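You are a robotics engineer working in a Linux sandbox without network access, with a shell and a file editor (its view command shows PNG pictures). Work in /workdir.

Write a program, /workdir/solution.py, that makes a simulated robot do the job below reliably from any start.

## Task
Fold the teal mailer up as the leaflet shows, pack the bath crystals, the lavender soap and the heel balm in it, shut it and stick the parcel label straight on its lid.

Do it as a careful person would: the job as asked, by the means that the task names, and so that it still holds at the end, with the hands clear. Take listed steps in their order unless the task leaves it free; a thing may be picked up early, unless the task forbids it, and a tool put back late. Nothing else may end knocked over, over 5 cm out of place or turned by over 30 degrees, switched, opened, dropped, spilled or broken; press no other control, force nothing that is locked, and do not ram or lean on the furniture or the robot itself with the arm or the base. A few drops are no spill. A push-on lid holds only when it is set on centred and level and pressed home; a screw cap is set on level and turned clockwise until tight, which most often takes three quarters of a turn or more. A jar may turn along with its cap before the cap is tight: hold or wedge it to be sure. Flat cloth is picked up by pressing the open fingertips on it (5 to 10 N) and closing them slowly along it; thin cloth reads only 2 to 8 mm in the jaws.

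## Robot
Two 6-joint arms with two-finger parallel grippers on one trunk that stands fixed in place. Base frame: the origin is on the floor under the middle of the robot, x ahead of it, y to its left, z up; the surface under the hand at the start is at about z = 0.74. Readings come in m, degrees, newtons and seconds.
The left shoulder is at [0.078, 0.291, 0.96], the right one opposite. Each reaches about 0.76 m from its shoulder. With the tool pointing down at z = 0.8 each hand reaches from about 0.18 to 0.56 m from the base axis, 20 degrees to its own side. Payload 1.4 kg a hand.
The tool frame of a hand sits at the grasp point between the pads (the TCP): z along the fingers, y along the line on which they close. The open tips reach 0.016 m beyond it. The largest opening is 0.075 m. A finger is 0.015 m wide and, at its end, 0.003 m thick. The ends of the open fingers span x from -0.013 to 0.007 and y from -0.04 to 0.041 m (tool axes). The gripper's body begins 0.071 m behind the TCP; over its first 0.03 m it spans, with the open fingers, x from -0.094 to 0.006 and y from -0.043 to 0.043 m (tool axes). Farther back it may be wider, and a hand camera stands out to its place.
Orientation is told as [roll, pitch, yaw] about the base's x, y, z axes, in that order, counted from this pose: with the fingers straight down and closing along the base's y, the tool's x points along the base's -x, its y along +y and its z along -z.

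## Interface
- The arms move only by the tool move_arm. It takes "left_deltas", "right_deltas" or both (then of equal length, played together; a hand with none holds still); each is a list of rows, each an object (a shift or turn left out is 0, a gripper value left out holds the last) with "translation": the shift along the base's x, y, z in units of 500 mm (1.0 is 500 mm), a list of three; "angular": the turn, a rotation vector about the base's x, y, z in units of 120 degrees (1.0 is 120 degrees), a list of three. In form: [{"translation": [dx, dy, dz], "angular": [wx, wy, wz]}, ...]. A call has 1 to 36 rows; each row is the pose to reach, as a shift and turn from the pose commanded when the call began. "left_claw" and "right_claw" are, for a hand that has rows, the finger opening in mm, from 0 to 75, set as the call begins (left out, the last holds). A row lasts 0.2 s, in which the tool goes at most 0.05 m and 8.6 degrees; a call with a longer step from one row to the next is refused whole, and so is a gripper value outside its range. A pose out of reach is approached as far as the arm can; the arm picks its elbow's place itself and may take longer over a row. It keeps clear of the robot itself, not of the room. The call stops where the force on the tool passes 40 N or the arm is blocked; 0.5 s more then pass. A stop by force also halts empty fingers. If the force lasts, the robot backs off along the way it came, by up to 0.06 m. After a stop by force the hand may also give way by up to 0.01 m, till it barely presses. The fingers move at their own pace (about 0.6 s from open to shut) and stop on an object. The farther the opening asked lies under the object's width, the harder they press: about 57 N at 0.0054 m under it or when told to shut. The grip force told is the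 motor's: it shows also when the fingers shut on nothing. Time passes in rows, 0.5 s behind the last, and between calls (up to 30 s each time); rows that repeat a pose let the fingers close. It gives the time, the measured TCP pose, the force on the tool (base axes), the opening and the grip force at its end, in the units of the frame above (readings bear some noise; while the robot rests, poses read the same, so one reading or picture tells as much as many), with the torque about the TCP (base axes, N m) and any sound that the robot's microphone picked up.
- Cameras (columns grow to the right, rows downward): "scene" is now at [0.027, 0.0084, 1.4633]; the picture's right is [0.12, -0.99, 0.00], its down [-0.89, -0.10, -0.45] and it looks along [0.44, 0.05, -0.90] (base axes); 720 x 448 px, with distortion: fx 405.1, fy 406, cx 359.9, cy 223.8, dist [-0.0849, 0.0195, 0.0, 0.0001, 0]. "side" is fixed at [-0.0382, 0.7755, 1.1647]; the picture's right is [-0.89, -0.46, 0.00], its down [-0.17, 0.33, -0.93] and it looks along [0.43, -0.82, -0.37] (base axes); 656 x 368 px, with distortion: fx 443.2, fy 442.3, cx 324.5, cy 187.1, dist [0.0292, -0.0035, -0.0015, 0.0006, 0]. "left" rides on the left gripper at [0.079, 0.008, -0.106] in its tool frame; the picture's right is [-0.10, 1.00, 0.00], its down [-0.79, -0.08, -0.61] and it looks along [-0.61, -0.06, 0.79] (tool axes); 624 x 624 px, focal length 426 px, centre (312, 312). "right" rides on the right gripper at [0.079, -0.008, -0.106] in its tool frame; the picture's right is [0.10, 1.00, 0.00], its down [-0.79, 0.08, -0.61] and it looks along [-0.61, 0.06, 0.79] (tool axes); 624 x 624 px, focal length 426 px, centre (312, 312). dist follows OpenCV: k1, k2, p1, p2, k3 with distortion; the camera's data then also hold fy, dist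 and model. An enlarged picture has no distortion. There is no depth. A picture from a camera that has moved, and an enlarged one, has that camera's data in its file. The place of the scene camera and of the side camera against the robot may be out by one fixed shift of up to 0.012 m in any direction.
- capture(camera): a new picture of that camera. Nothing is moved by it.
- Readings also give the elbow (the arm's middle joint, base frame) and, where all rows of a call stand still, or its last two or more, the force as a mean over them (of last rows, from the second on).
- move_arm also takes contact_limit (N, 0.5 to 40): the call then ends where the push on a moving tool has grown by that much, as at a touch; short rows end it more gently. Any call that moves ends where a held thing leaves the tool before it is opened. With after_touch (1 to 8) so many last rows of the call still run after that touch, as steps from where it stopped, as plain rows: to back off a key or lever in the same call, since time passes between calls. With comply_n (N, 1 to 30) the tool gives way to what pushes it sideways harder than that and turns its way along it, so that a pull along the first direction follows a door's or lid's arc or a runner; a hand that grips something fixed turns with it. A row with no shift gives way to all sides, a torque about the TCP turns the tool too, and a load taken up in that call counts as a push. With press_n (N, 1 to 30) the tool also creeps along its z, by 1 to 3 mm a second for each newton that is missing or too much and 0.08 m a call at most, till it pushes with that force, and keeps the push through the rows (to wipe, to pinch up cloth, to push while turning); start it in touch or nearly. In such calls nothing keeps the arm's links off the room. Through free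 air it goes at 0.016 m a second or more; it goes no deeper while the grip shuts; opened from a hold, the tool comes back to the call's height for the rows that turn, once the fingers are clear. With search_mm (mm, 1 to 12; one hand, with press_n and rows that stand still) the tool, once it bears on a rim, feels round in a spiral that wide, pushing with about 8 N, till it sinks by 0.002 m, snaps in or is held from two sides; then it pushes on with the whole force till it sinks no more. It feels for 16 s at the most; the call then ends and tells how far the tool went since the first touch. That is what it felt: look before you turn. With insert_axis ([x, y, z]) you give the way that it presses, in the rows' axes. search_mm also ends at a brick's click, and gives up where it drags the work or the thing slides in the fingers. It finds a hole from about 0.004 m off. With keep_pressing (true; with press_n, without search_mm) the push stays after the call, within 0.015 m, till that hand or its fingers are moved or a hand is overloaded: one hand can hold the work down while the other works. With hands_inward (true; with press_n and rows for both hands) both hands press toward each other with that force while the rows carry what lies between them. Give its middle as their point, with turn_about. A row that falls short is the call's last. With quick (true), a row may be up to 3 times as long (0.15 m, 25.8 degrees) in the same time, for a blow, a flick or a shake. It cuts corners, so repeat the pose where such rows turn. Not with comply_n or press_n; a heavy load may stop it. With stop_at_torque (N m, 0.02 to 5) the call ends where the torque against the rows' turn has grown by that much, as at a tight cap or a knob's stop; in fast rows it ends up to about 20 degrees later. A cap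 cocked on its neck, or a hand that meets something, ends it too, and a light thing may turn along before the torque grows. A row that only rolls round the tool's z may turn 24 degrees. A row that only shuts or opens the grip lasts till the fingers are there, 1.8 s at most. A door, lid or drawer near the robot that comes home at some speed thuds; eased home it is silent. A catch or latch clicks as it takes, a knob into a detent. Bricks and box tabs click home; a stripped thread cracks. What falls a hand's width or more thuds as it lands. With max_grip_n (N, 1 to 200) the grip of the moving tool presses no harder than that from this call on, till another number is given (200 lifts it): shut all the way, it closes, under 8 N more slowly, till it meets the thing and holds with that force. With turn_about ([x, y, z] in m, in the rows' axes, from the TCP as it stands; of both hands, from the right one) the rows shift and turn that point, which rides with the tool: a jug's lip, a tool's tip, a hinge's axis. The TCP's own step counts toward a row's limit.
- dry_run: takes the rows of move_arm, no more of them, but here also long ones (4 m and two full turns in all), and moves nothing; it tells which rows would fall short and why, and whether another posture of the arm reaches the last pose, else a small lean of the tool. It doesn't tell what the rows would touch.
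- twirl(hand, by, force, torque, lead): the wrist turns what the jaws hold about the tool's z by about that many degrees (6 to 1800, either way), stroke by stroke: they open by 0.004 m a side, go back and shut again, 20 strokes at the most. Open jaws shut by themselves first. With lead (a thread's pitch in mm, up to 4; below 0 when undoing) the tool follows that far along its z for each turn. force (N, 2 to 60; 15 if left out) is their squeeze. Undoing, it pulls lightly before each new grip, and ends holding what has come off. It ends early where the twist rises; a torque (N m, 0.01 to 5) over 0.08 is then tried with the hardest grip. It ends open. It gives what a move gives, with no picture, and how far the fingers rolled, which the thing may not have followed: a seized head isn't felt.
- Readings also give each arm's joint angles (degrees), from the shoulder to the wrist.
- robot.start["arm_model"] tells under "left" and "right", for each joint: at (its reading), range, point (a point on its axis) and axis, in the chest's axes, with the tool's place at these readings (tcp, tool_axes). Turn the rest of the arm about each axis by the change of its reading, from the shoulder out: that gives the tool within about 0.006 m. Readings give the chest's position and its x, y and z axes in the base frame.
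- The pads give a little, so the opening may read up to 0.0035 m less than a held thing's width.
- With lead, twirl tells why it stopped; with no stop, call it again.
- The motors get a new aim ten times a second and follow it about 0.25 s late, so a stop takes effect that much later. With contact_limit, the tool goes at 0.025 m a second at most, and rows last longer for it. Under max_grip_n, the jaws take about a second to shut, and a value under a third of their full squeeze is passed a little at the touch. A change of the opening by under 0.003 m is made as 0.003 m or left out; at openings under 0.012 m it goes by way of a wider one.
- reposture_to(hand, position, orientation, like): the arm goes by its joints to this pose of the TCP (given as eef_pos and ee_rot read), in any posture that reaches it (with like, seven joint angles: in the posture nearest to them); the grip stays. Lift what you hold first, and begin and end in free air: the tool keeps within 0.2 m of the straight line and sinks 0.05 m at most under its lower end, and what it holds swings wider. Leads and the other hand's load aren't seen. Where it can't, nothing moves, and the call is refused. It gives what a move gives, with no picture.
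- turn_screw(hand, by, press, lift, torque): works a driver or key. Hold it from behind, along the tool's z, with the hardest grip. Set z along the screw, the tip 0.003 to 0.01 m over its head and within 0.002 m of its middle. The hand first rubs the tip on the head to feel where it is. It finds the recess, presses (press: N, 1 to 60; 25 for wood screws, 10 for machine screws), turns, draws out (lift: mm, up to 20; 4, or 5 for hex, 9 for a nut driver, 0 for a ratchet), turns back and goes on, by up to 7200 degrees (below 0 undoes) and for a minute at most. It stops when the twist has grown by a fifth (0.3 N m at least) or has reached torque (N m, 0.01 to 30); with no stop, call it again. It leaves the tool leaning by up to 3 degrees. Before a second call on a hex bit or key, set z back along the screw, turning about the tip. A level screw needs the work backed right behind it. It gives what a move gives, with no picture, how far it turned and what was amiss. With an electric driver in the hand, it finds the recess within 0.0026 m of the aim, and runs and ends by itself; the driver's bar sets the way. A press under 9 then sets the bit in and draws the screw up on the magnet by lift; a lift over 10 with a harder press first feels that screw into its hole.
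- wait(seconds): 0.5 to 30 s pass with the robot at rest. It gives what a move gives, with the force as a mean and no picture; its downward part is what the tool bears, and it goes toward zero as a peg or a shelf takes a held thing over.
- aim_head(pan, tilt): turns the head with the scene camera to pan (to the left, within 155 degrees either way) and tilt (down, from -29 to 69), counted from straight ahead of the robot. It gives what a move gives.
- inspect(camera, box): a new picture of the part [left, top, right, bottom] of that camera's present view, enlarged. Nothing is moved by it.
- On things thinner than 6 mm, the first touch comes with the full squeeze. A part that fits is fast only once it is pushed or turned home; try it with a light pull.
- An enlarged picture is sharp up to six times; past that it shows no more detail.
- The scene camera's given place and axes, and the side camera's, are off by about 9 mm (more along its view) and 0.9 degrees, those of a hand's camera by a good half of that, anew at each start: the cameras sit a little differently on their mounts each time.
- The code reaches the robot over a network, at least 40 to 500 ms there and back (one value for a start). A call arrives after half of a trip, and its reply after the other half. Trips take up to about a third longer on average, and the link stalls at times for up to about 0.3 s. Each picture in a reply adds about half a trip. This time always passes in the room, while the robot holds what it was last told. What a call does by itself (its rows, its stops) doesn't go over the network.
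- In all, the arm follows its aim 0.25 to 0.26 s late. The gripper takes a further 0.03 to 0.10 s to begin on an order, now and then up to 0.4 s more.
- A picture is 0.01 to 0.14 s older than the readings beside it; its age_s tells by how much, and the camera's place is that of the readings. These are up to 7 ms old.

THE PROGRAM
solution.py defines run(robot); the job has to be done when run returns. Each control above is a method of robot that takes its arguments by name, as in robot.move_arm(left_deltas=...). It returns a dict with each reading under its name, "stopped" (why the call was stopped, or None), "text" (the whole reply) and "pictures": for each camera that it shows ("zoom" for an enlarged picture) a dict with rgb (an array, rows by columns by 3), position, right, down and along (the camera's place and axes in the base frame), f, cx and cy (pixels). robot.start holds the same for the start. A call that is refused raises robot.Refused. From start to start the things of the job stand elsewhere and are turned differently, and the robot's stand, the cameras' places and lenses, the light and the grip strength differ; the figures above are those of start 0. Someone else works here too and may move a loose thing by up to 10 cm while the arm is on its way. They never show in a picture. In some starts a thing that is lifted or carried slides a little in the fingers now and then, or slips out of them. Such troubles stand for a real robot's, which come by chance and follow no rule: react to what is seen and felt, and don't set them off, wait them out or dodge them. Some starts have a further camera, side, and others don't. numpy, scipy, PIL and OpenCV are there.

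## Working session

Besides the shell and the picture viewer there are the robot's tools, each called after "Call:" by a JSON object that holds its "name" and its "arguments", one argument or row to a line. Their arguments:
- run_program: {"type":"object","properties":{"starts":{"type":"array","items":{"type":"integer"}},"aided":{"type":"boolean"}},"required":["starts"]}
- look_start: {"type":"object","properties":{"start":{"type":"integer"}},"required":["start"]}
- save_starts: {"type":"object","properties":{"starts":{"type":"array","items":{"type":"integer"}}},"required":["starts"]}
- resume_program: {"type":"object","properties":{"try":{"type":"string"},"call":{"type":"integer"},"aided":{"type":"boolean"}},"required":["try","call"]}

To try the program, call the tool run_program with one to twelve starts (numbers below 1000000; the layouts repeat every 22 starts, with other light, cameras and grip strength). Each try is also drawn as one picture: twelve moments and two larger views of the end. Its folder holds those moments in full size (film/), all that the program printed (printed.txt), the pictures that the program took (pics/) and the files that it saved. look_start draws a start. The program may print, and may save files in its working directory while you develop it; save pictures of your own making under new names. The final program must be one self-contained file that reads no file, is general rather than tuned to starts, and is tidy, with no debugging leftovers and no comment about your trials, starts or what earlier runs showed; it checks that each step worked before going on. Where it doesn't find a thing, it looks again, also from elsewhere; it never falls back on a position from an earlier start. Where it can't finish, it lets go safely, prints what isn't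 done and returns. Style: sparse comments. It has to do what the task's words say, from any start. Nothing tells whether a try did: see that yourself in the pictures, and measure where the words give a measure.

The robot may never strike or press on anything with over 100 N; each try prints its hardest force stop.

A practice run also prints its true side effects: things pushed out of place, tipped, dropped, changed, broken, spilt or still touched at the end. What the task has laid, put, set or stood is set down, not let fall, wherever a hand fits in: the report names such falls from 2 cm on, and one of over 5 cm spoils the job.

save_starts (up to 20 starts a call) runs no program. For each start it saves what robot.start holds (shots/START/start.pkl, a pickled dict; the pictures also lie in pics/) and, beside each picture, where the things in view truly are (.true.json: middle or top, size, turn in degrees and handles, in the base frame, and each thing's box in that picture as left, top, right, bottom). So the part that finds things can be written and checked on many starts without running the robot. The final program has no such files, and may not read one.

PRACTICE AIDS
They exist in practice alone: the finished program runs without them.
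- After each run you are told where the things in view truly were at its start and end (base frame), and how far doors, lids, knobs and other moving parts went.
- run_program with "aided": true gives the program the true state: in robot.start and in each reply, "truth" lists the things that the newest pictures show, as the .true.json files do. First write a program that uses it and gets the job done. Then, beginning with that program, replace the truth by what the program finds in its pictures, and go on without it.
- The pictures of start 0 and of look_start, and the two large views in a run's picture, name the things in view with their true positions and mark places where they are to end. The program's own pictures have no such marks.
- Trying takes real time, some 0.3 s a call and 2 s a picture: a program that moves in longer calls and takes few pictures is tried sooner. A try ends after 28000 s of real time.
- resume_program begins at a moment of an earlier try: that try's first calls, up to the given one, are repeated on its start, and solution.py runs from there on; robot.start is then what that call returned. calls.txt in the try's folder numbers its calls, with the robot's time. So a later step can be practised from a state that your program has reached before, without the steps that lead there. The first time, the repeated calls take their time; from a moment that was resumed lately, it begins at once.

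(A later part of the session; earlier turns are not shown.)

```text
truly, parts that move: teal mailer left front ear turns from 90 (shut) to 0 (open) degrees: -0 at the start, -12.5 to 151.6 on the way, 89.5 at the end; teal mailer right front ear turns from 90 (shut) to 0 (open) degrees: -0 at the start, -12.5 to 151 on the way, 89.5 at the end; teal mailer right wall top turns from 90 (shut) to 0 (open) degrees: 0 at the start, 0 to 99.3 on the way, 89.6 at the end; teal mailer right inner wall turns from 90 (shut) to 0 (open) degrees: 0 at the start, 0 to 106 on the way, 89.8 at the end; teal mailer right outer wall turns from 90 (shut) to 0 (open) degrees: -0 at the start, -0.1 to 90.4 on the way, 89.6 at the end; teal mailer left wall top turns from 90 (shut) to 0 (open) degrees: 0 at the start, 0 to 91.7 on the way, 87.3 at the end; teal mailer left outer wall turns from 90 (shut) to 0 (open) degrees: -0 at the start, -0.9 to 90.5 on the way, 89.6 at the end; teal mailer left inner wall turns from 90 (shut) to 0 (open) degrees: 0 at the start, 0 to 111 on the way, 92 at the end
DONE 838 t=1688 real 1983

start 39: the program ran to its end; ended at 1701 s after 892 calls; force stops 1, the hardest at 69 N; side effects: none; picture: runs/098_start39/film.png
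truly, at the start (base frame, m): teal mailer middle [0.373, 0.115, 0.741], turned -100.0 degrees; bath crystals middle [0.596, 0.306, 0.748], turned 131.0 degrees; teal mailer inside top [0.377, 0.115, 0.743], turned -100.0 degrees; lavender soap middle [0.46, 0.4, 0.748], turned 144.0 degrees; heel balm middle [0.4, -0.212, 0.748], turned 107.0 degrees; parcel label middle [0.563, -0.302, 0.815], turned -52.0 degrees; teal mailer right inner wall middle [0.338, -0.081, 0.741], turned to 0.0 degrees (shut 90.0, open 0.0); teal mailer right wall top middle [0.344, -0.047, 0.741], turned to 0.0 degrees (shut 90.0, open 0.0); teal mailer left front ear middle [0.306, 0.25, 0.741], turned to -0.0 degrees (shut 90.0, open 0.0); teal mailer left outer wall middle [0.395, 0.243, 0.741], turned to -0.0 degrees (shut 90.0, open 0.0); teal mailer right outer wall middle [0.35, -0.013, 0.741], turned to -0.0 degrees (shut 90.0, open 0.0); teal mailer front wall middle [0.284, 0.131, 0.741], turned to 0.0 degrees (shut 90.0, open 0.0); teal mailer left wall top middle [0.401, 0.278, 0.741], turned to 0.0 degrees (shut 90.0, open 0.0); teal mailer right front ear middle [0.264, 0.012, 0.741], turned to -0.0 degrees (shut 90.0, open 0.0); teal mailer left inner wall middle [0.407, 0.312, 0.741], turned to 0.0 degrees (shut 90.0, open 0.0); teal mailer left back ear middle [0.481, 0.219, 0.741], turned to 0.0 degrees (shut 90.0, open 0.0)
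truly, at the end (base frame, m): teal mailer middle [0.374, -0.025, 0.741], turned -93.0 degrees; bath crystals middle [0.377, 0.009, 0.751], turned 177.0 degrees; teal mailer inside top [0.378, -0.025, 0.743], turned -93.0 degrees; lavender soap middle [0.376, -0.059, 0.751], turned 175.0 degrees; heel balm middle [0.378, 0.004, 0.767], turned 176.0 degrees; parcel label middle [0.376, -0.049, 0.805], turned -94.0 degrees; teal mailer right wall top middle [0.368, -0.12, 0.804], turned to 92.1 degrees (shut 90.0, open 0.0); teal mailer right front ear middle [0.335, -0.118, 0.772], turned to 89.5 degrees (shut 90.0, open 0.0); teal mailer left wall top middle [0.38, 0.07, 0.805], turned to 87.6 degrees (shut 90.0, open 0.0); teal mailer right outer wall middle [0.368, -0.123, 0.773], turned to 89.6 degrees (shut 90.0, open 0.0); teal mailer left front ear middle [0.347, 0.072, 0.772], turned to 89.5 degrees (shut 90.0, open 0.0); teal mailer right inner wall middle [0.369, -0.116, 0.773], turned to 87.3 degrees (shut 90.0, open 0.0); teal mailer right lid wing middle [0.37, -0.11, 0.779], turned to 94.7 degrees (shut 90.0, open 0.0); teal mailer left outer wall middle [0.38, 0.074, 0.773], turned to 89.6 degrees (shut 90.0, open 0.0); teal mailer right back ear middle [0.401, -0.122, 0.771], turned to 89.5 degrees (shut 90.0, open 0.0); teal mailer left inner wall middle [0.38, 0.066, 0.774], turned to 91.8 degrees (shut 90.0, open 0.0)
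truly, parts that move: teal mailer right inner wall turns from 90 (shut) to 0 (open) degrees: 0 at the start, 0 to 109.3 on the way, 87.3 at the end; teal mailer right wall top turns from 90 (shut) to 0 (open) degrees: 0 at the start, -0.1 to 99.3 on the way, 92.1 at the end; teal mailer left front ear turns from 90 (shut) to 0 (open) degrees: -0 at the start, -13.8 to 152 on the way, 89.5 at the end; teal mailer left outer wall turns from 90 (shut) to 0 (open) degrees: -0 at the start, -0.4 to 90.4 on the way, 89.6 at the end; teal mailer right outer wall turns from 90 (shut) to 0 (open) degrees: -0 at the start, -0.1 to 90.4 on the way, 89.6 at the end; teal mailer front wall turns from 90 (shut) to 0 (open) degrees: 0 at the start, 0 to 141.5 on the way, 89.4 at the end; teal mailer left wall top turns from 90 (shut) to 0 (open) degrees: 0 at the start, -0.1 to 91.6 on the way, 87.6 at the end; teal mailer right front ear turns from 90 (shut) to 0 (open) degrees: -0 at the start, -13.8 to 150.5 on the way, 89.5 at the end
FAILED 892 Trouble('the mailer was not seen as it should be') (374,-25,-3.0) lid=92 wingR=95

start 40: the program ran to its end; ended at 1984 s after 884 calls; force stops 0; side effects: none; picture: runs/098_start40/film.png
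truly, at the start (base frame, m): teal mailer middle [0.428, 0.13, 0.741], turned -83.0 degrees; bath crystals middle [0.658, 0.394, 0.748], turned 46.0 degrees; teal mailer inside top [0.432, 0.13, 0.743], turned -83.0 degrees; lavender soap middle [0.404, 0.451, 0.748], turned -23.0 degrees; heel balm middle [0.339, -0.203, 0.748], turned 144.0 degrees; parcel label middle [0.581, -0.113, 0.815], turned -109.0 degrees; teal mailer right front ear middle [0.354, -0.001, 0.741], turned to -0.0 degrees (shut 90.0, open 0.0); teal mailer left front ear middle [0.325, 0.24, 0.741], turned to -0.0 degrees (shut 90.0, open 0.0); teal mailer left outer wall middle [0.413, 0.259, 0.741], turned to -0.0 degrees (shut 90.0, open 0.0); teal mailer left wall top middle [0.409, 0.294, 0.741], turned to 0.0 degrees (shut 90.0, open 0.0); teal mailer front wall middle [0.339, 0.119, 0.741], turned to 0.0 degrees (shut 90.0, open 0.0); teal mailer left inner wall middle [0.405, 0.328, 0.741], turned to 0.0 degrees (shut 90.0, open 0.0); teal mailer right outer wall middle [0.443, 0.001, 0.741], turned to -0.0 degrees (shut 90.0, open 0.0); teal mailer right wall top middle [0.448, -0.034, 0.741], turned to 0.0 degrees (shut 90.0, open 0.0); teal mailer right inner wall middle [0.452, -0.068, 0.741], turned to 0.0 degrees (shut 90.0, open 0.0); teal mailer left back ear middle [0.502, 0.261, 0.741], turned to 0.0 degrees (shut 90.0, open 0.0)
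truly, at the end (base frame, m): teal mailer middle [0.385, -0.002, 0.741], turned -89.0 degrees; bath crystals middle [0.39, 0.03, 0.751], turned 0.0 degrees; teal mailer inside top [0.389, -0.002, 0.743], turned -89.0 degrees; lavender soap middle [0.388, -0.036, 0.751], turned -1.0 degrees; heel balm middle [0.393, 0.027, 0.767], turned -177.0 degrees; parcel label middle [0.386, -0.024, 0.804], turned -90.0 degrees; teal mailer right wall top middle [0.386, -0.098, 0.805], turned to 89.3 degrees (shut 90.0, open 0.0); teal mailer left wall top middle [0.384, 0.093, 0.805], turned to 86.3 degrees (shut 90.0, open 0.0); teal mailer right front ear middle [0.353, -0.098, 0.772], turned to 89.5 degrees (shut 90.0, open 0.0); teal mailer right outer wall middle [0.386, -0.101, 0.773], turned to 89.6 degrees (shut 90.0, open 0.0); teal mailer left front ear middle [0.351, 0.092, 0.772], turned to 89.5 degrees (shut 90.0, open 0.0); teal mailer right inner wall middle [0.386, -0.094, 0.774], turned to 90.1 degrees (shut 90.0, open 0.0); teal mailer left outer wall middle [0.384, 0.096, 0.773], turned to 89.6 degrees (shut 90.0, open 0.0); teal mailer right lid wing middle [0.387, -0.088, 0.779], turned to 93.5 degrees (shut 90.0, open 0.0); teal mailer left inner wall middle [0.384, 0.089, 0.774], turned to 93.1 degrees (shut 90.0, open 0.0); teal mailer left lid wing middle [0.385, 0.084, 0.779], turned to 90.9 degrees (shut 90.0, open 0.0)
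truly, parts that move: teal mailer right front ear turns from 90 (shut) to 0 (open) degrees: -0 at the start, -9.1 to 152.1 on the way, 89.5 at the end; teal mailer left front ear turns from 90 (shut) to 0 (open) degrees: -0 at the start, -9.1 to 151.2 on the way, 89.5 at the end; teal mailer left outer wall turns from 90 (shut) to 0 (open) degrees: -0 at the start, -0.1 to 90.4 on the way, 89.6 at the end; teal mailer left wall top turns from 90 (shut) to 0 (open) degrees: 0 at the start, 0 to 89.4 on the way, 86.3 at the end; teal mailer front wall turns from 90 (shut) to 0 (open) degrees: 0 at the start, 0 to 139.2 on the way, 89.4 at the end; teal mailer left inner wall turns from 90 (shut) to 0 (open) degrees: 0 at the start, 0 to 112.4 on the way, 93.1 at the end; teal mailer right outer wall turns from 90 (shut) to 0 (open) degrees: -0 at the start, -0.1 to 90.4 on the way, 89.6 at the end; teal mailer right wall top turns from 90 (shut) to 0 (open) degrees: 0 at the start, 0 to 99.3 on the way, 89.3 at the end
DONE 884 t=1982 real 2220

start 42: the program ran to its end; ended at 1993 s after 897 calls; force stops 1, the hardest at 45 N; side effects: none; picture: runs/098_start42/film.png
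truly, at the start (base frame, m): teal mailer middle [0.412, 0.071, 0.741], turned -123.0 degrees; bath crystals middle [0.606, 0.345, 0.748], turned 164.0 degrees; teal mailer inside top [0.415, 0.069, 0.743], turned -123.0 degrees; lavender soap middle [0.678, 0.17, 0.748], turned -97.0 degrees; heel balm middle [0.373, -0.465, 0.748], turned 151.0 degrees; parcel label middle [0.547, -0.294, 0.815], turned -100.0 degrees; teal mailer right inner wall middle [0.302, -0.095, 0.741], turned to 0.0 degrees (shut 90.0, open 0.0); teal mailer right wall top middle [0.321, -0.066, 0.741], turned to 0.0 degrees (shut 90.0, open 0.0); teal mailer right outer wall middle [0.34, -0.037, 0.741], turned to -0.0 degrees (shut 90.0, open 0.0); teal mailer front wall middle [0.336, 0.121, 0.741], turned to 0.0 degrees (shut 90.0, open 0.0); teal mailer right back ear middle [0.42, -0.079, 0.741], turned to 0.0 degrees (shut 90.0, open 0.0); teal mailer right front ear middle [0.271, 0.019, 0.741], turned to -0.0 degrees (shut 90.0, open 0.0); teal mailer left front ear middle [0.404, 0.222, 0.741], turned to -0.0 degrees (shut 90.0, open 0.0); teal mailer right lid wing middle [0.501, -0.12, 0.741], turned to 0.0 degrees (shut 90.0, open 0.0); teal mailer left outer wall middle [0.483, 0.18, 0.741], turned to -0.0 degrees (shut 90.0, open 0.0); teal mailer back wall middle [0.487, 0.022, 0.741], turned to -0.0 degrees (shut 90.0, open 0.0)
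truly, at the end (base frame, m): teal mailer middle [0.383, -0.003, 0.741], turned -90.0 degrees; bath crystals middle [0.384, 0.035, 0.751], turned 180.0 degrees; teal mailer inside top [0.387, -0.003, 0.743], turned -90.0 degrees; lavender soap middle [0.377, -0.033, 0.751], turned -180.0 degrees; heel balm middle [0.389, 0.028, 0.767], turned -178.0 degrees; parcel label middle [0.387, -0.022, 0.804], turned -89.0 degrees; teal mailer right wall top middle [0.383, -0.098, 0.805], turned to 89.1 degrees (shut 90.0, open 0.0); label feeder middle [0.58, -0.299, 0.777], turned -100.0 degrees; teal mailer right front ear middle [0.35, -0.098, 0.772], turned to 89.5 degrees (shut 90.0, open 0.0); teal mailer right outer wall middle [0.383, -0.102, 0.773], turned to 89.6 degrees (shut 90.0, open 0.0); teal mailer left wall top middle [0.382, 0.092, 0.805], turned to 88.2 degrees (shut 90.0, open 0.0); teal mailer right inner wall middle [0.383, -0.094, 0.774], turned to 90.2 degrees (shut 90.0, open 0.0); teal mailer right lid wing middle [0.384, -0.089, 0.779], turned to 92.2 degrees (shut 90.0, open 0.0); teal mailer left front ear middle [0.349, 0.092, 0.772], turned to 89.5 degrees (shut 90.0, open 0.0); teal mailer right back ear middle [0.416, -0.098, 0.771], turned to 89.5 degrees (shut 90.0, open 0.0); teal mailer left outer wall middle [0.382, 0.096, 0.773], turned to 89.6 degrees (shut 90.0, open 0.0)
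truly, parts that move: teal mailer right inner wall turns from 90 (shut) to 0 (open) degrees: 0 at the start, 0 to 107.9 on the way, 90.2 at the end; teal mailer right wall top turns from 90 (shut) to 0 (open) degrees: 0 at the start, 0 to 99.2 on the way, 89.1 at the end; teal mailer right outer wall turns from 90 (shut) to 0 (open) degrees: -0 at the start, -0.1 to 90.4 on the way, 89.6 at the end; teal mailer front wall turns from 90 (shut) to 0 (open) degrees: 0 at the start, 0 to 146.6 on the way, 89.4 at the end; teal mailer right back ear turns from 90 (shut) to 0 (open) degrees: 0 at the start, 0 to 158.2 on the way, 89.5 at the end; teal mailer right front ear turns from 90 (shut) to 0 (open) degrees: -0 at the start, -27.9 to 151.6 on the way, 89.5 at the end; teal mailer left front ear turns from 90 (shut) to 0 (open) degrees: -0 at the start, -27.9 to 151.8 on the way, 89.5 at the end; teal mailer right lid wing turns from 90 (shut) to 0 (open) degrees: 0 at the start, 0 to 154.6 on the way, 92.2 at the end
DONE 897 t=1991 real 2335

start 22: the program ran to its end; ended at 1769 s after 870 calls; force stops 1, the hardest at 49 N; side effects: none; picture: runs/098_start22/film.png
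truly, at the start (base frame, m): teal mailer middle [0.345, 0.034, 0.741], turned -94.0 degrees; bath crystals middle [0.48, 0.276, 0.748], turned -140.0 degrees; teal mailer inside top [0.349, 0.034, 0.743], turned -94.0 degrees; lavender soap middle [0.407, 0.4, 0.748], turned 60.0 degrees; heel balm middle [0.299, -0.25, 0.748], turned -10.0 degrees; parcel label middle [0.506, -0.308, 0.815], turned -117.0 degrees; teal mailer left wall top middle [0.356, 0.199, 0.741], turned to 0.0 degrees (shut 90.0, open 0.0); teal mailer left inner wall middle [0.358, 0.233, 0.741], turned to 0.0 degrees (shut 90.0, open 0.0); teal mailer left outer wall middle [0.353, 0.164, 0.741], turned to -0.0 degrees (shut 90.0, open 0.0); teal mailer left back ear middle [0.442, 0.15, 0.741], turned to 0.0 degrees (shut 90.0, open 0.0); teal mailer left front ear middle [0.264, 0.161, 0.741], turned to -0.0 degrees (shut 90.0, open 0.0); teal mailer right front ear middle [0.249, -0.081, 0.741], turned to -0.0 degrees (shut 90.0, open 0.0); teal mailer left lid wing middle [0.532, 0.133, 0.741], turned to 0.0 degrees (shut 90.0, open 0.0); teal mailer right outer wall middle [0.338, -0.096, 0.741], turned to -0.0 degrees (shut 90.0, open 0.0); teal mailer right wall top middle [0.335, -0.13, 0.741], turned to 0.0 degrees (shut 90.0, open 0.0); teal mailer back wall middle [0.436, 0.029, 0.741], turned to -0.0 degrees (shut 90.0, open 0.0)
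truly, at the end (base frame, m): teal mailer middle [0.39, -0.005, 0.741], turned -91.0 degrees; bath crystals middle [0.39, 0.028, 0.751], turned 178.0 degrees; teal mailer inside top [0.394, -0.005, 0.743], turned -91.0 degrees; lavender soap middle [0.388, -0.04, 0.751], turned -2.0 degrees; heel balm middle [0.389, 0.024, 0.767], turned -1.0 degrees; parcel label middle [0.394, -0.027, 0.805], turned -90.0 degrees; label feeder middle [0.536, -0.323, 0.777], turned -117.0 degrees; teal mailer right wall top middle [0.388, -0.1, 0.805], turned to 88.4 degrees (shut 90.0, open 0.0); teal mailer left wall top middle [0.392, 0.09, 0.805], turned to 87.7 degrees (shut 90.0, open 0.0); teal mailer right front ear middle [0.355, -0.1, 0.772], turned to 89.5 degrees (shut 90.0, open 0.0); teal mailer left front ear middle [0.359, 0.091, 0.772], turned to 89.5 degrees (shut 90.0, open 0.0); teal mailer right outer wall middle [0.388, -0.104, 0.773], turned to 89.6 degrees (shut 90.0, open 0.0); teal mailer left outer wall middle [0.392, 0.093, 0.773], turned to 89.6 degrees (shut 90.0, open 0.0); teal mailer right inner wall middle [0.388, -0.097, 0.774], turned to 91.0 degrees (shut 90.0, open 0.0); teal mailer left inner wall middle [0.392, 0.086, 0.774], turned to 91.6 degrees (shut 90.0, open 0.0); teal mailer right lid wing middle [0.389, -0.09, 0.779], turned to 94.9 degrees (shut 90.0, open 0.0)
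truly, parts that move: teal mailer left wall top turns from 90 (shut) to 0 (open) degrees: 0 at the start, 0 to 99.1 on the way, 87.7 at the end; teal mailer left inner wall turns from 90 (shut) to 0 (open) degrees: 0 at the start, 0 to 109.7 on the way, 91.6 at the end; teal mailer left outer wall turns from 90 (shut) to 0 (open) degrees: -0 at the start, -0.1 to 90.4 on the way, 89.6 at the end; teal mailer left back ear turns from 90 (shut) to 0 (open) degrees: 0 at the start, -0.1 to 156.1 on the way, 89.5 at the end; teal mailer left front ear turns from 90 (shut) to 0 (open) degrees: -0 at the start, -24.2 to 151.6 on the way, 89.5 at the end; teal mailer right front ear turns from 90 (shut) to 0 (open) degrees: -0 at the start, -24.2 to 151.3 on the way, 89.5 at the end; teal mailer left lid wing turns from 90 (shut) to 0 (open) degrees: 0 at the start, 0 to 155.3 on the way, 92.2 at the end; teal mailer right outer wall turns from 90 (shut) to 0 (open) degrees: -0 at the start, -0.1 to 90.4 on the way, 89.6 at the end
DONE 870 t=1767 real 2098

start 25: the program ran to its end; ended at 1781 s after 851 calls; force stops 0; side effects: none; picture: runs/098_start25/film.png
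truly, at the start (base frame, m): teal mailer middle [0.436, 0.048, 0.741], turned -120.0 degrees; bath crystals middle [0.625, 0.349, 0.748], turned -175.0 degrees; teal mailer inside top [0.44, 0.046, 0.743], turned -120.0 degrees; lavender soap middle [0.386, 0.401, 0.748], turned 61.0 degrees; heel balm middle [0.376, -0.28, 0.748], turned 94.0 degrees; parcel label middle [0.518, -0.328, 0.815], turned -87.0 degrees; teal mailer right inner wall middle [0.336, -0.123, 0.741], turned to 0.0 degrees (shut 90.0, open 0.0); teal mailer right wall top middle [0.353, -0.094, 0.741], turned to 0.0 degrees (shut 90.0, open 0.0); teal mailer right outer wall middle [0.371, -0.064, 0.741], turned to -0.0 degrees (shut 90.0, open 0.0); teal mailer left front ear middle [0.421, 0.198, 0.741], turned to -0.0 degrees (shut 90.0, open 0.0); teal mailer right front ear middle [0.298, -0.011, 0.741], turned to -0.0 degrees (shut 90.0, open 0.0); teal mailer front wall middle [0.359, 0.094, 0.741], turned to 0.0 degrees (shut 90.0, open 0.0); teal mailer right back ear middle [0.452, -0.101, 0.741], turned to 0.0 degrees (shut 90.0, open 0.0); teal mailer left outer wall middle [0.502, 0.161, 0.741], turned to -0.0 degrees (shut 90.0, open 0.0); teal mailer left wall top middle [0.52, 0.191, 0.741], turned to 0.0 degrees (shut 90.0, open 0.0); teal mailer left inner wall middle [0.537, 0.22, 0.741], turned to 0.0 degrees (shut 90.0, open 0.0)
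truly, at the end (base frame, m): teal mailer middle [0.396, -0.002, 0.741], turned -87.0 degrees; bath crystals middle [0.4, 0.029, 0.751], turned -178.0 degrees; teal mailer inside top [0.4, -0.001, 0.743], turned -87.0 degrees; lavender soap middle [0.4, -0.036, 0.751], turned 3.0 degrees; heel balm middle [0.398, 0.024, 0.767], turned -177.0 degrees; parcel label middle [0.398, -0.02, 0.804], turned -86.0 degrees; label feeder middle [0.551, -0.327, 0.777], turned -87.0 degrees; teal mailer left wall top middle [0.391, 0.093, 0.805], turned to 88.4 degrees (shut 90.0, open 0.0); teal mailer right wall top middle [0.402, -0.097, 0.805], turned to 89.2 degrees (shut 90.0, open 0.0); teal mailer right front ear middle [0.369, -0.099, 0.772], turned to 89.5 degrees (shut 90.0, open 0.0); teal mailer left front ear middle [0.358, 0.091, 0.772], turned to 89.5 degrees (shut 90.0, open 0.0); teal mailer left outer wall middle [0.39, 0.097, 0.773], turned to 89.6 degrees (shut 90.0, open 0.0); teal mailer right outer wall middle [0.402, -0.1, 0.773], turned to 89.6 degrees (shut 90.0, open 0.0); teal mailer left inner wall middle [0.391, 0.09, 0.774], turned to 90.9 degrees (shut 90.0, open 0.0); teal mailer right inner wall middle [0.402, -0.093, 0.774], turned to 90.1 degrees (shut 90.0, open 0.0); teal mailer left lid wing middle [0.392, 0.085, 0.779], turned to 91.4 degrees (shut 90.0, open 0.0)
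truly, parts that move: teal mailer right inner wall turns from 90 (shut) to 0 (open) degrees: 0 at the start, 0 to 110.5 on the way, 90.1 at the end; teal mailer right wall top turns from 90 (shut) to 0 (open) degrees: 0 at the start, 0 to 99 on the way, 89.2 at the end; teal mailer right outer wall turns from 90 (shut) to 0 (open) degrees: -0 at the start, -0.1 to 90.4 on the way, 89.6 at the end; teal mailer left front ear turns from 90 (shut) to 0 (open) degrees: -0 at the start, -24.9 to 151.7 on the way, 89.5 at the end; teal mailer right front ear turns from 90 (shut) to 0 (open) degrees: -0 at the start, -24.9 to 151.9 on the way, 89.5 at the end; teal mailer front wall turns from 90 (shut) to 0 (open) degrees: 0 at the start, 0 to 145.3 on the way, 89.4 at the end; teal mailer right back ear turns from 90 (shut) to 0 (open) degrees: 0 at the start, 0 to 155.3 on the way, 89.5 at the end; teal mailer left outer wall turns from 90 (shut) to 0 (open) degrees: -0 at the start, -0.1 to 90.4 on the way, 89.6 at the end
DONE 851 t=1780 real 2055

start 27: the program ran to its end; ended at 1783 s after 836 calls; force stops 0; side effects: none; picture: runs/098_start27/film.png
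truly, at the start (base frame, m): teal mailer middle [0.426, 0.035, 0.741], turned -93.0 degrees; bath crystals middle [0.585, 0.248, 0.748], turned -57.0 degrees; teal mailer inside top [0.43, 0.034, 0.743], turned -93.0 degrees; lavender soap middle [0.321, 0.247, 0.748], turned 111.0 degrees; heel balm middle [0.381, -0.253, 0.748], turned -150.0 degrees; parcel label middle [0.454, -0.389, 0.815], turned -111.0 degrees; teal mailer right inner wall middle [0.416, -0.164, 0.741], turned to 0.0 degrees (shut 90.0, open 0.0); teal mailer right wall top middle [0.417, -0.13, 0.741], turned to 0.0 degrees (shut 90.0, open 0.0); teal mailer right front ear middle [0.331, -0.082, 0.741], turned to -0.0 degrees (shut 90.0, open 0.0); teal mailer right outer wall middle [0.419, -0.095, 0.741], turned to -0.0 degrees (shut 90.0, open 0.0); teal mailer left front ear middle [0.343, 0.16, 0.741], turned to -0.0 degrees (shut 90.0, open 0.0); teal mailer front wall middle [0.336, 0.039, 0.741], turned to 0.0 degrees (shut 90.0, open 0.0); teal mailer right back ear middle [0.509, -0.091, 0.741], turned to 0.0 degrees (shut 90.0, open 0.0); teal mailer left outer wall middle [0.432, 0.165, 0.741], turned to -0.0 degrees (shut 90.0, open 0.0); teal mailer left wall top middle [0.434, 0.199, 0.741], turned to 0.0 degrees (shut 90.0, open 0.0); teal mailer left inner wall middle [0.436, 0.234, 0.741], turned to 0.0 degrees (shut 90.0, open 0.0)
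truly, at the end (base frame, m): teal mailer middle [0.388, 0.002, 0.741], turned -90.0 degrees; bath crystals middle [0.387, 0.036, 0.751], turned 1.0 degrees; teal mailer inside top [0.392, 0.002, 0.743], turned -90.0 degrees; lavender soap middle [0.391, -0.032, 0.751], turned -178.0 degrees; heel balm middle [0.392, 0.032, 0.767], turned -178.0 degrees; parcel label middle [0.392, -0.018, 0.804], turned -89.0 degrees; label feeder middle [0.485, -0.4, 0.777], turned -111.0 degrees; teal mailer right wall top middle [0.388, -0.093, 0.805], turned to 89.1 degrees (shut 90.0, open 0.0); teal mailer left wall top middle [0.387, 0.098, 0.805], turned to 88.7 degrees (shut 90.0, open 0.0); teal mailer right front ear middle [0.355, -0.093, 0.772], turned to 89.5 degrees (shut 90.0, open 0.0); teal mailer right outer wall middle [0.388, -0.096, 0.773], turned to 89.6 degrees (shut 90.0, open 0.0); teal mailer left front ear middle [0.354, 0.097, 0.772], turned to 89.5 degrees (shut 90.0, open 0.0); teal mailer left outer wall middle [0.387, 0.101, 0.773], turned to 89.6 degrees (shut 90.0, open 0.0); teal mailer right inner wall middle [0.388, -0.089, 0.774], turned to 90.3 degrees (shut 90.0, open 0.0); teal mailer right lid wing middle [0.389, -0.085, 0.779], turned to 89.6 degrees (shut 90.0, open 0.0); teal mailer left inner wall middle [0.387, 0.094, 0.774], turned to 90.6 degrees (shut 90.0, open 0.0)
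truly, parts that move: teal mailer right inner wall turns from 90 (shut) to 0 (open) degrees: 0 at the start, 0 to 106.2 on the way, 90.3 at the end; teal mailer right wall top turns from 90 (shut) to 0 (open) degrees: 0 at the start, 0 to 99.3 on the way, 89.1 at the end; teal mailer right front ear turns from 90 (shut) to 0 (open) degrees: -0 at the start, -21.6 to 152.1 on the way, 89.5 at the end; teal mailer right outer wall turns from 90 (shut) to 0 (open) degrees: -0 at the start, -0.1 to 90.4 on the way, 89.6 at the end; teal mailer left front ear turns from 90 (shut) to 0 (open) degrees: -0 at the start, -21.6 to 152.1 on the way, 89.5 at the end; teal mailer front wall turns from 90 (shut) to 0 (open) degrees: 0 at the start, 0 to 144.1 on the way, 89.4 at the end; teal mailer right back ear turns from 90 (shut) to 0 (open) degrees: 0 at the start, 0 to 159.3 on the way, 89.5 at the end; teal mailer left outer wall turns from 90 (shut) to 0 (open) degrees: -0 at the start, -0.1 to 90.4 on the way, 89.6 at the end
DONE 836 t=1781 real 2077

start 33: the program ran to its end; ended at 1823 s after 797 calls; force stops 1, the hardest at 40 N; side effects: none; picture: runs/098_start33/film.png
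truly, at the start (base frame, m): teal mailer middle [0.405, -0.035, 0.741], turned -113.0 degrees; bath crystals middle [0.538, 0.255, 0.748], turned -107.0 degrees; teal mailer inside top [0.409, -0.037, 0.743], turned -113.0 degrees; lavender soap middle [0.568, 0.365, 0.748], turned 87.0 degrees; heel balm middle [0.463, -0.506, 0.748], turned 0.0 degrees; parcel label middle [0.649, -0.329, 0.815], turned -84.0 degrees; teal mailer right inner wall middle [0.328, -0.219, 0.741], turned to 0.0 degrees (shut 90.0, open 0.0); teal mailer right wall top middle [0.342, -0.187, 0.741], turned to 0.0 degrees (shut 90.0, open 0.0); teal mailer right outer wall middle [0.355, -0.155, 0.741], turned to -0.0 degrees (shut 90.0, open 0.0); teal mailer right back ear middle [0.441, -0.182, 0.741], turned to 0.0 degrees (shut 90.0, open 0.0); teal mailer left front ear middle [0.37, 0.111, 0.741], turned to -0.0 degrees (shut 90.0, open 0.0); teal mailer right front ear middle [0.276, -0.113, 0.741], turned to -0.0 degrees (shut 90.0, open 0.0); teal mailer left inner wall middle [0.482, 0.148, 0.741], turned to 0.0 degrees (shut 90.0, open 0.0)
truly, at the end (base frame, m): teal mailer middle [0.381, 0.0, 0.741], turned -88.0 degrees; bath crystals middle [0.383, 0.034, 0.751], turned -179.0 degrees; teal mailer inside top [0.385, 0.0, 0.743], turned -88.0 degrees; lavender soap middle [0.386, -0.034, 0.751], turned 0.0 degrees; heel balm middle [0.384, 0.027, 0.767], turned 2.0 degrees; parcel label middle [0.385, -0.019, 0.804], turned -88.0 degrees; teal mailer right wall top middle [0.384, -0.095, 0.805], turned to 89.3 degrees (shut 90.0, open 0.0); teal mailer left wall top middle [0.378, 0.095, 0.805], turned to 88.8 degrees (shut 90.0, open 0.0); teal mailer right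 front ear middle [0.351, -0.096, 0.772], turned to 89.5 degrees (shut 90.0, open 0.0); teal mailer left front ear middle [0.345, 0.094, 0.772], turned to 89.5 degrees (shut 90.0, open 0.0); teal mailer right outer wall middle [0.384, -0.099, 0.773], turned to 89.6 degrees (shut 90.0, open 0.0); teal mailer left outer wall middle [0.378, 0.098, 0.773], turned to 89.6 degrees (shut 90.0, open 0.0); teal mailer right inner wall middle [0.384, -0.091, 0.774], turned to 90.0 degrees (shut 90.0, open 0.0); teal mailer right lid wing middle [0.385, -0.087, 0.779], turned to 89.8 degrees (shut 90.0, open 0.0); teal mailer left inner wall middle [0.378, 0.091, 0.774], turned to 90.5 degrees (shut 90.0, open 0.0); teal mailer left lid wing middle [0.379, 0.087, 0.779], turned to 89.6 degrees (shut 90.0, open 0.0)
truly, parts that move: teal mailer right inner wall turns from 90 (shut) to 0 (open) degrees: 0 at the start, 0 to 105.8 on the way, 90 at the end; teal mailer right wall top turns from 90 (shut) to 0 (open) degrees: 0 at the start, 0 to 99.4 on the way, 89.3 at the end; teal mailer right outer wall turns from 90 (shut) to 0 (open) degrees: -0 at the start, -0.1 to 90.4 on the way, 89.6 at the end; teal mailer right back ear turns from 90 (shut) to 0 (open) degrees: 0 at the start, 0 to 157.1 on the way, 89.5 at the end; teal mailer left front ear turns from 90 (shut) to 0 (open) degrees: -0 at the start, -26.9 to 151.2 on the way, 89.5 at the end; teal mailer right front ear turns from 90 (shut) to 0 (open) degrees: -0 at the start, -26.9 to 151.9 on the way, 89.5 at the end; teal mailer left inner wall turns from 90 (shut) to 0 (open) degrees: 0 at the start, 0 to 105.6 on the way, 90.5 at the end; teal mailer left wall top turns from 90 (shut) to 0 (open) degrees: 0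 at the start, 0 to 99.4 on the way, 88.8 at the end
DONE 797 t=1821 real 2130

start 38: the program ran to its end; ended at 2134 s after 874 calls; force stops 0; side effects: none; picture: runs/098_start38/film.png
truly, at the start (base frame, m): teal mailer middle [0.459, 0.049, 0.741], turned -107.0 degrees; bath crystals middle [0.663, 0.353, 0.748], turned 122.0 degrees; teal mailer inside top [0.462, 0.048, 0.743], turned -107.0 degrees; lavender soap middle [0.348, 0.304, 0.748], turned 152.0 degrees; heel balm middle [0.346, -0.333, 0.748], turned -159.0 degrees; parcel label middle [0.539, -0.324, 0.815], turned -81.0 degrees; teal mailer front wall middle [0.372, 0.075, 0.741], turned to 0.0 degrees (shut 90.0, open 0.0); teal mailer left front ear middle [0.408, 0.19, 0.741], turned to -0.0 degrees (shut 90.0, open 0.0); teal mailer right front ear middle [0.338, -0.042, 0.741], turned to -0.0 degrees (shut 90.0, open 0.0); teal mailer right inner wall middle [0.401, -0.142, 0.741], turned to 0.0 degrees (shut 90.0, open 0.0); teal mailer right wall top middle [0.411, -0.109, 0.741], turned to 0.0 degrees (shut 90.0, open 0.0); teal mailer left outer wall middle [0.496, 0.173, 0.741], turned to -0.0 degrees (shut 90.0, open 0.0); teal mailer right outer wall middle [0.421, -0.076, 0.741], turned to -0.0 degrees (shut 90.0, open 0.0); teal mailer left wall top middle [0.506, 0.207, 0.741], turned to 0.0 degrees (shut 90.0, open 0.0); teal mailer left inner wall middle [0.516, 0.24, 0.741], turned to 0.0 degrees (shut 90.0, open 0.0); teal mailer back wall middle [0.545, 0.023, 0.741], turned to -0.0 degrees (shut 90.0, open 0.0)
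truly, at the end (base frame, m): teal mailer middle [0.389, 0.005, 0.741], turned -89.0 degrees; bath crystals middle [0.388, 0.038, 0.751], turned -179.0 degrees; teal mailer inside top [0.393, 0.005, 0.743], turned -89.0 degrees; lavender soap middle [0.391, -0.029, 0.751], turned -179.0 degrees; heel balm middle [0.397, 0.034, 0.767], turned -178.0 degrees; parcel label middle [0.39, -0.014, 0.804], turned -88.0 degrees; label feeder middle [0.572, -0.319, 0.777], turned -81.0 degrees; teal mailer right wall top middle [0.392, -0.091, 0.805], turned to 89.1 degrees (shut 90.0, open 0.0); teal mailer right front ear middle [0.359, -0.091, 0.772], turned to 89.5 degrees (shut 90.0, open 0.0); teal mailer left wall top middle [0.387, 0.1, 0.805], turned to 87.7 degrees (shut 90.0, open 0.0); teal mailer right outer wall middle [0.392, -0.094, 0.773], turned to 89.6 degrees (shut 90.0, open 0.0); teal mailer right inner wall middle [0.392, -0.087, 0.774], turned to 90.3 degrees (shut 90.0, open 0.0); teal mailer left front ear middle [0.354, 0.099, 0.772], turned to 89.5 degrees (shut 90.0, open 0.0); teal mailer right lid wing middle [0.392, -0.082, 0.779], turned to 91.8 degrees (shut 90.0, open 0.0); teal mailer left outer wall middle [0.387, 0.103, 0.773], turned to 89.6 degrees (shut 90.0, open 0.0); teal mailer right back ear middle [0.424, -0.09, 0.771], turned to 89.5 degrees (shut 90.0, open 0.0)
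truly, parts that move: teal mailer front wall turns from 90 (shut) to 0 (open) degrees: 0 at the start, 0 to 145.6 on the way, 89.4 at the end; teal mailer left front ear turns from 90 (shut) to 0 (open) degrees: -0 at the start, -25.8 to 151.1 on the way, 89.5 at the end; teal mailer right front ear turns from 90 (shut) to 0 (open) degrees: -0 at the start, -25.8 to 151.4 on the way, 89.5 at the end; teal mailer right inner wall turns from 90 (shut) to 0 (open) degrees: 0 at the start, 0 to 109.6 on the way, 90.3 at the end; teal mailer right wall top turns from 90 (shut) to 0 (open) degrees: 0 at the start, 0 to 99.4 on the way, 89.1 at the end; teal mailer left outer wall turns from 90 (shut) to 0 (open) degrees: -0 at the start, -0.1 to 90.4 on the way, 89.6 at the end; teal mailer right outer wall turns from 90 (shut) to 0 (open) degrees: -0 at the start, -0.1 to 90.4 on the way, 89.6 at the end; teal mailer left wall top turns from 90 (shut) to 0 (open) degrees: 0 at the start, 0 to 98.1 on the way, 87.7 at the end
DONE 874 t=2132 real 2388

start 41: the program ran to its end; ended at 1697 s after 855 calls; force stops 0; side effects: none; picture: runs/098_start41/film.png
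truly, at the start (base frame, m): teal mailer middle [0.397, 0.082, 0.741], turned -83.0 degrees; bath crystals middle [0.613, 0.298, 0.748], turned 31.0 degrees; teal mailer inside top [0.401, 0.082, 0.743], turned -83.0 degrees; lavender soap middle [0.356, 0.384, 0.748], turned 139.0 degrees; heel balm middle [0.457, -0.302, 0.748], turned -37.0 degrees; parcel label middle [0.59, -0.223, 0.815], turned -98.0 degrees; teal mailer left outer wall middle [0.38, 0.211, 0.741], turned to -0.0 degrees (shut 90.0, open 0.0); teal mailer left front ear middle [0.292, 0.19, 0.741], turned to -0.0 degrees (shut 90.0, open 0.0); teal mailer left wall top middle [0.375, 0.245, 0.741], turned to 0.0 degrees (shut 90.0, open 0.0); teal mailer left inner wall middle [0.371, 0.279, 0.741], turned to 0.0 degrees (shut 90.0, open 0.0); teal mailer front wall middle [0.307, 0.07, 0.741], turned to 0.0 degrees (shut 90.0, open 0.0); teal mailer left back ear middle [0.469, 0.214, 0.741], turned to 0.0 degrees (shut 90.0, open 0.0); teal mailer right front ear middle [0.324, -0.05, 0.741], turned to -0.0 degrees (shut 90.0, open 0.0); teal mailer back wall middle [0.486, 0.094, 0.741], turned to -0.0 degrees (shut 90.0, open 0.0); teal mailer right outer wall middle [0.413, -0.047, 0.741], turned to -0.0 degrees (shut 90.0, open 0.0); teal mailer right wall top middle [0.418, -0.082, 0.741], turned to 0.0 degrees (shut 90.0, open 0.0)
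truly, at the end (base frame, m): teal mailer middle [0.394, 0.009, 0.741], turned -90.0 degrees; bath crystals middle [0.394, 0.041, 0.751], turned 1.0 degrees; teal mailer inside top [0.398, 0.009, 0.743], turned -90.0 degrees; lavender soap middle [0.389, -0.025, 0.751], turned -180.0 degrees; heel balm middle [0.394, 0.038, 0.767], turned 1.0 degrees; parcel label middle [0.397, -0.012, 0.804], turned -88.0 degrees; teal mailer right wall top middle [0.395, -0.086, 0.805], turned to 90.4 degrees (shut 90.0, open 0.0); teal mailer left wall top middle [0.394, 0.104, 0.805], turned to 87.3 degrees (shut 90.0, open 0.0); teal mailer right front ear middle [0.362, -0.086, 0.772], turned to 89.5 degrees (shut 90.0, open 0.0); teal mailer right outer wall middle [0.395, -0.09, 0.773], turned to 89.6 degrees (shut 90.0, open 0.0); teal mailer left front ear middle [0.361, 0.104, 0.772], turned to 89.5 degrees (shut 90.0, open 0.0); teal mailer right inner wall middle [0.395, -0.082, 0.773], turned to 89.0 degrees (shut 90.0, open 0.0); teal mailer left outer wall middle [0.394, 0.107, 0.773], turned to 89.6 degrees (shut 90.0, open 0.0); teal mailer right lid wing middle [0.396, -0.078, 0.779], turned to 89.1 degrees (shut 90.0, open 0.0); teal mailer left inner wall middle [0.394, 0.1, 0.774], turned to 92.0 degrees (shut 90.0, open 0.0); teal mailer right back ear middle [0.427, -0.086, 0.771], turned to 89.5 degrees (shut 90.0, open 0.0)
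truly, parts that move: teal mailer left outer wall turns from 90 (shut) to 0 (open) degrees: -0 at the start, -0.1 to 90.4 on the way, 89.6 at the end; teal mailer left front ear turns from 90 (shut) to 0 (open) degrees: -0 at the start, -18.4 to 152 on the way, 89.5 at the end; teal mailer left wall top turns from 90 (shut) to 0 (open) degrees: 0 at the start, 0 to 97.4 on the way, 87.3 at the end; teal mailer left inner wall turns from 90 (shut) to 0 (open) degrees: 0 at the start, 0 to 110.8 on the way, 92 at the end; teal mailer front wall turns from 90 (shut) to 0 (open) degrees: 0 at the start, 0 to 143 on the way, 89.4 at the end; teal mailer left back ear turns from 90 (shut) to 0 (open) degrees: 0 at the start, 0 to 155.8 on the way, 89.5 at the end; teal mailer right front ear turns from 90 (shut) to 0 (open) degrees: -0 at the start, -18.4 to 151.6 on the way, 89.5 at the end; teal mailer back wall turns from 90 (shut) to 0 (open) degrees: -0 at the start, -0 to 91.2 on the way, 90.8 at the end
DONE 855 t=1696 real 2066
```

```bash
cd /workdir; grep -vE "^[0-9]+ [lr] " runs/098_start39/log.txt | cut -c1-170 | tail -32; grep -h "stop" runs/098_start{39,22,36,42,31}/log.txt | cut -c1-200
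```

```text
749 angle tuck 76.000 true None @(378,-1,-7) line 0.52@76 fit-ok 52..124
766 angle lid -13.038 true -15.749415157604759 @(387,-1,-1)
782 observe (376,0,1.1)  0.796 0.794 TRUE (367,-19,-2.0) lid=17 wingL=89 wingR=95 
785 angle lid 18.722 true 16.818116527729558 @(374,1,1)
788 observe (376,0,1.0)  0.789 0.788 TRUE (367,-19,-2.0) lid=17 wingL=89 wingR=95 
791 observe (374,1,1.2)  0.797 0.821 TRUE (367,-19,-2.0) lid=17 wingL=89 wingR=95 
794 angle lid 18.895 true 16.818116527729558 @(378,0,1)
CK tilt 794 | est (378,0,1.2) lid=19 tuck=76 wingL=90 wingR=96 | true (367,-19,-2.0) lid=17 wingL=89 wingR=95
834 side [(np.float64(0.5502645502645502), np.float64(49.726703398156715)), (np.float64(0.8480392156862745), np.float64(88.67682027128618)), (np.float64(0.843137254901960
837 angle lid 88.699 true 90.57202819695708 @(353,0,2)
CK close 837 | est (353,0,1.9) lid=91 tuck=89 wingL=90 wingR=96 | true (344,-18,-1.0) lid=91 wingL=89
883 observe (384,-5,-0.7)  0.756 0.823 TRUE (374,-25,-3.0) lid=92 wingR=95 
886 observe (381,-4,-0.4)  0.739 0.822 TRUE (374,-25,-3.0) lid=92 wingR=95 
889 observe (385,-5,-0.6)  0.785 0.849 TRUE (374,-25,-3.0) lid=92 wingR=95 
892 observe (383,-5,0.0)  0.760 0.839 TRUE (374,-25,-3.0) lid=92 wingR=95 
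FAILED 892 Trouble('the mailer was not seen as it should be') (374,-25,-3.0) lid=92 wingR=95
  File "solution.py", line 1738, in stick
    self.until('the label is not on the lid', self.label_on_lid, work)
    ~~~~~~~~~~^^^^^^^^^^^^^^^^^^^^^^^^^^^^^^^^^^^^^^^^^^^^^^^^^^^^^^^^
  File "solution.py", line 830, in until
    while not done():
              ~~~~^^
  File "solution.py", line 1726, in label_on_lid
    self.observe()
    ~~~~~~~~~~~~^^
  File "solution.py", line 889, in observe
    raise Trouble('the mailer was not seen as it should be')

   T bath crystals [-8. 14. 11.] 178 0
   T lavender soap [ -8. -54.  11.] 176 0
   T heel balm [-7.  9. 27.] 177 0
   T parcel label [ -8. -44.  65.] -93 2
530 r 12,-95,14 at 24,-93,19 F-0,1,1 w14.2 stopped in row 1 (right hand): the force on the tool passed its limit at 69 N (the readings are from after the stop); th (394,16,-3.0) back=89 beL=90 beR=90 
544 r 12,-94,14 at 23,-94,18 F-1,1,0 w9.6 stopped in row 2 (right hand): the force on the tool passed its limit at 49 N (the readings are from after the stop); th (404,29,-4.0) back=89 beL=90 beR=90 f
482 r 12,-95,14 at 23,-92,17 F0,1,0 w14.6 stopped in row 1 (right hand): the force on the tool passed its limit at 46 N (the readings are from after the stop); th (380,32,-4.0) back=89 beL=90 beR=90 f
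535 r 12,-94,14 at 22,-92,17 F-1,-0,4 w17.4 stopped in row 1 (right hand): the force on the tool passed its limit at 45 N (the readings are from after the stop); th (425,41,-2.0) back=90 beL=90 beR=90
807 l -21,3,97 at -23,3,94 F-1,-1,1 w58.9 stopped in row 1 (left hand): the held thing left the tool; the commanded pose is now the measured one (372,2,2.0) lid=52 tuck=118
418 l 12,95,14 at 26,89,20 F1,1,6 w14.3 stopped in row 1 (left hand): the force on the tool passed its limit at 43 N (the readings are from after the stop); the (382,6,-4.0 tilt1) back=92 beL=90 beR=8
```

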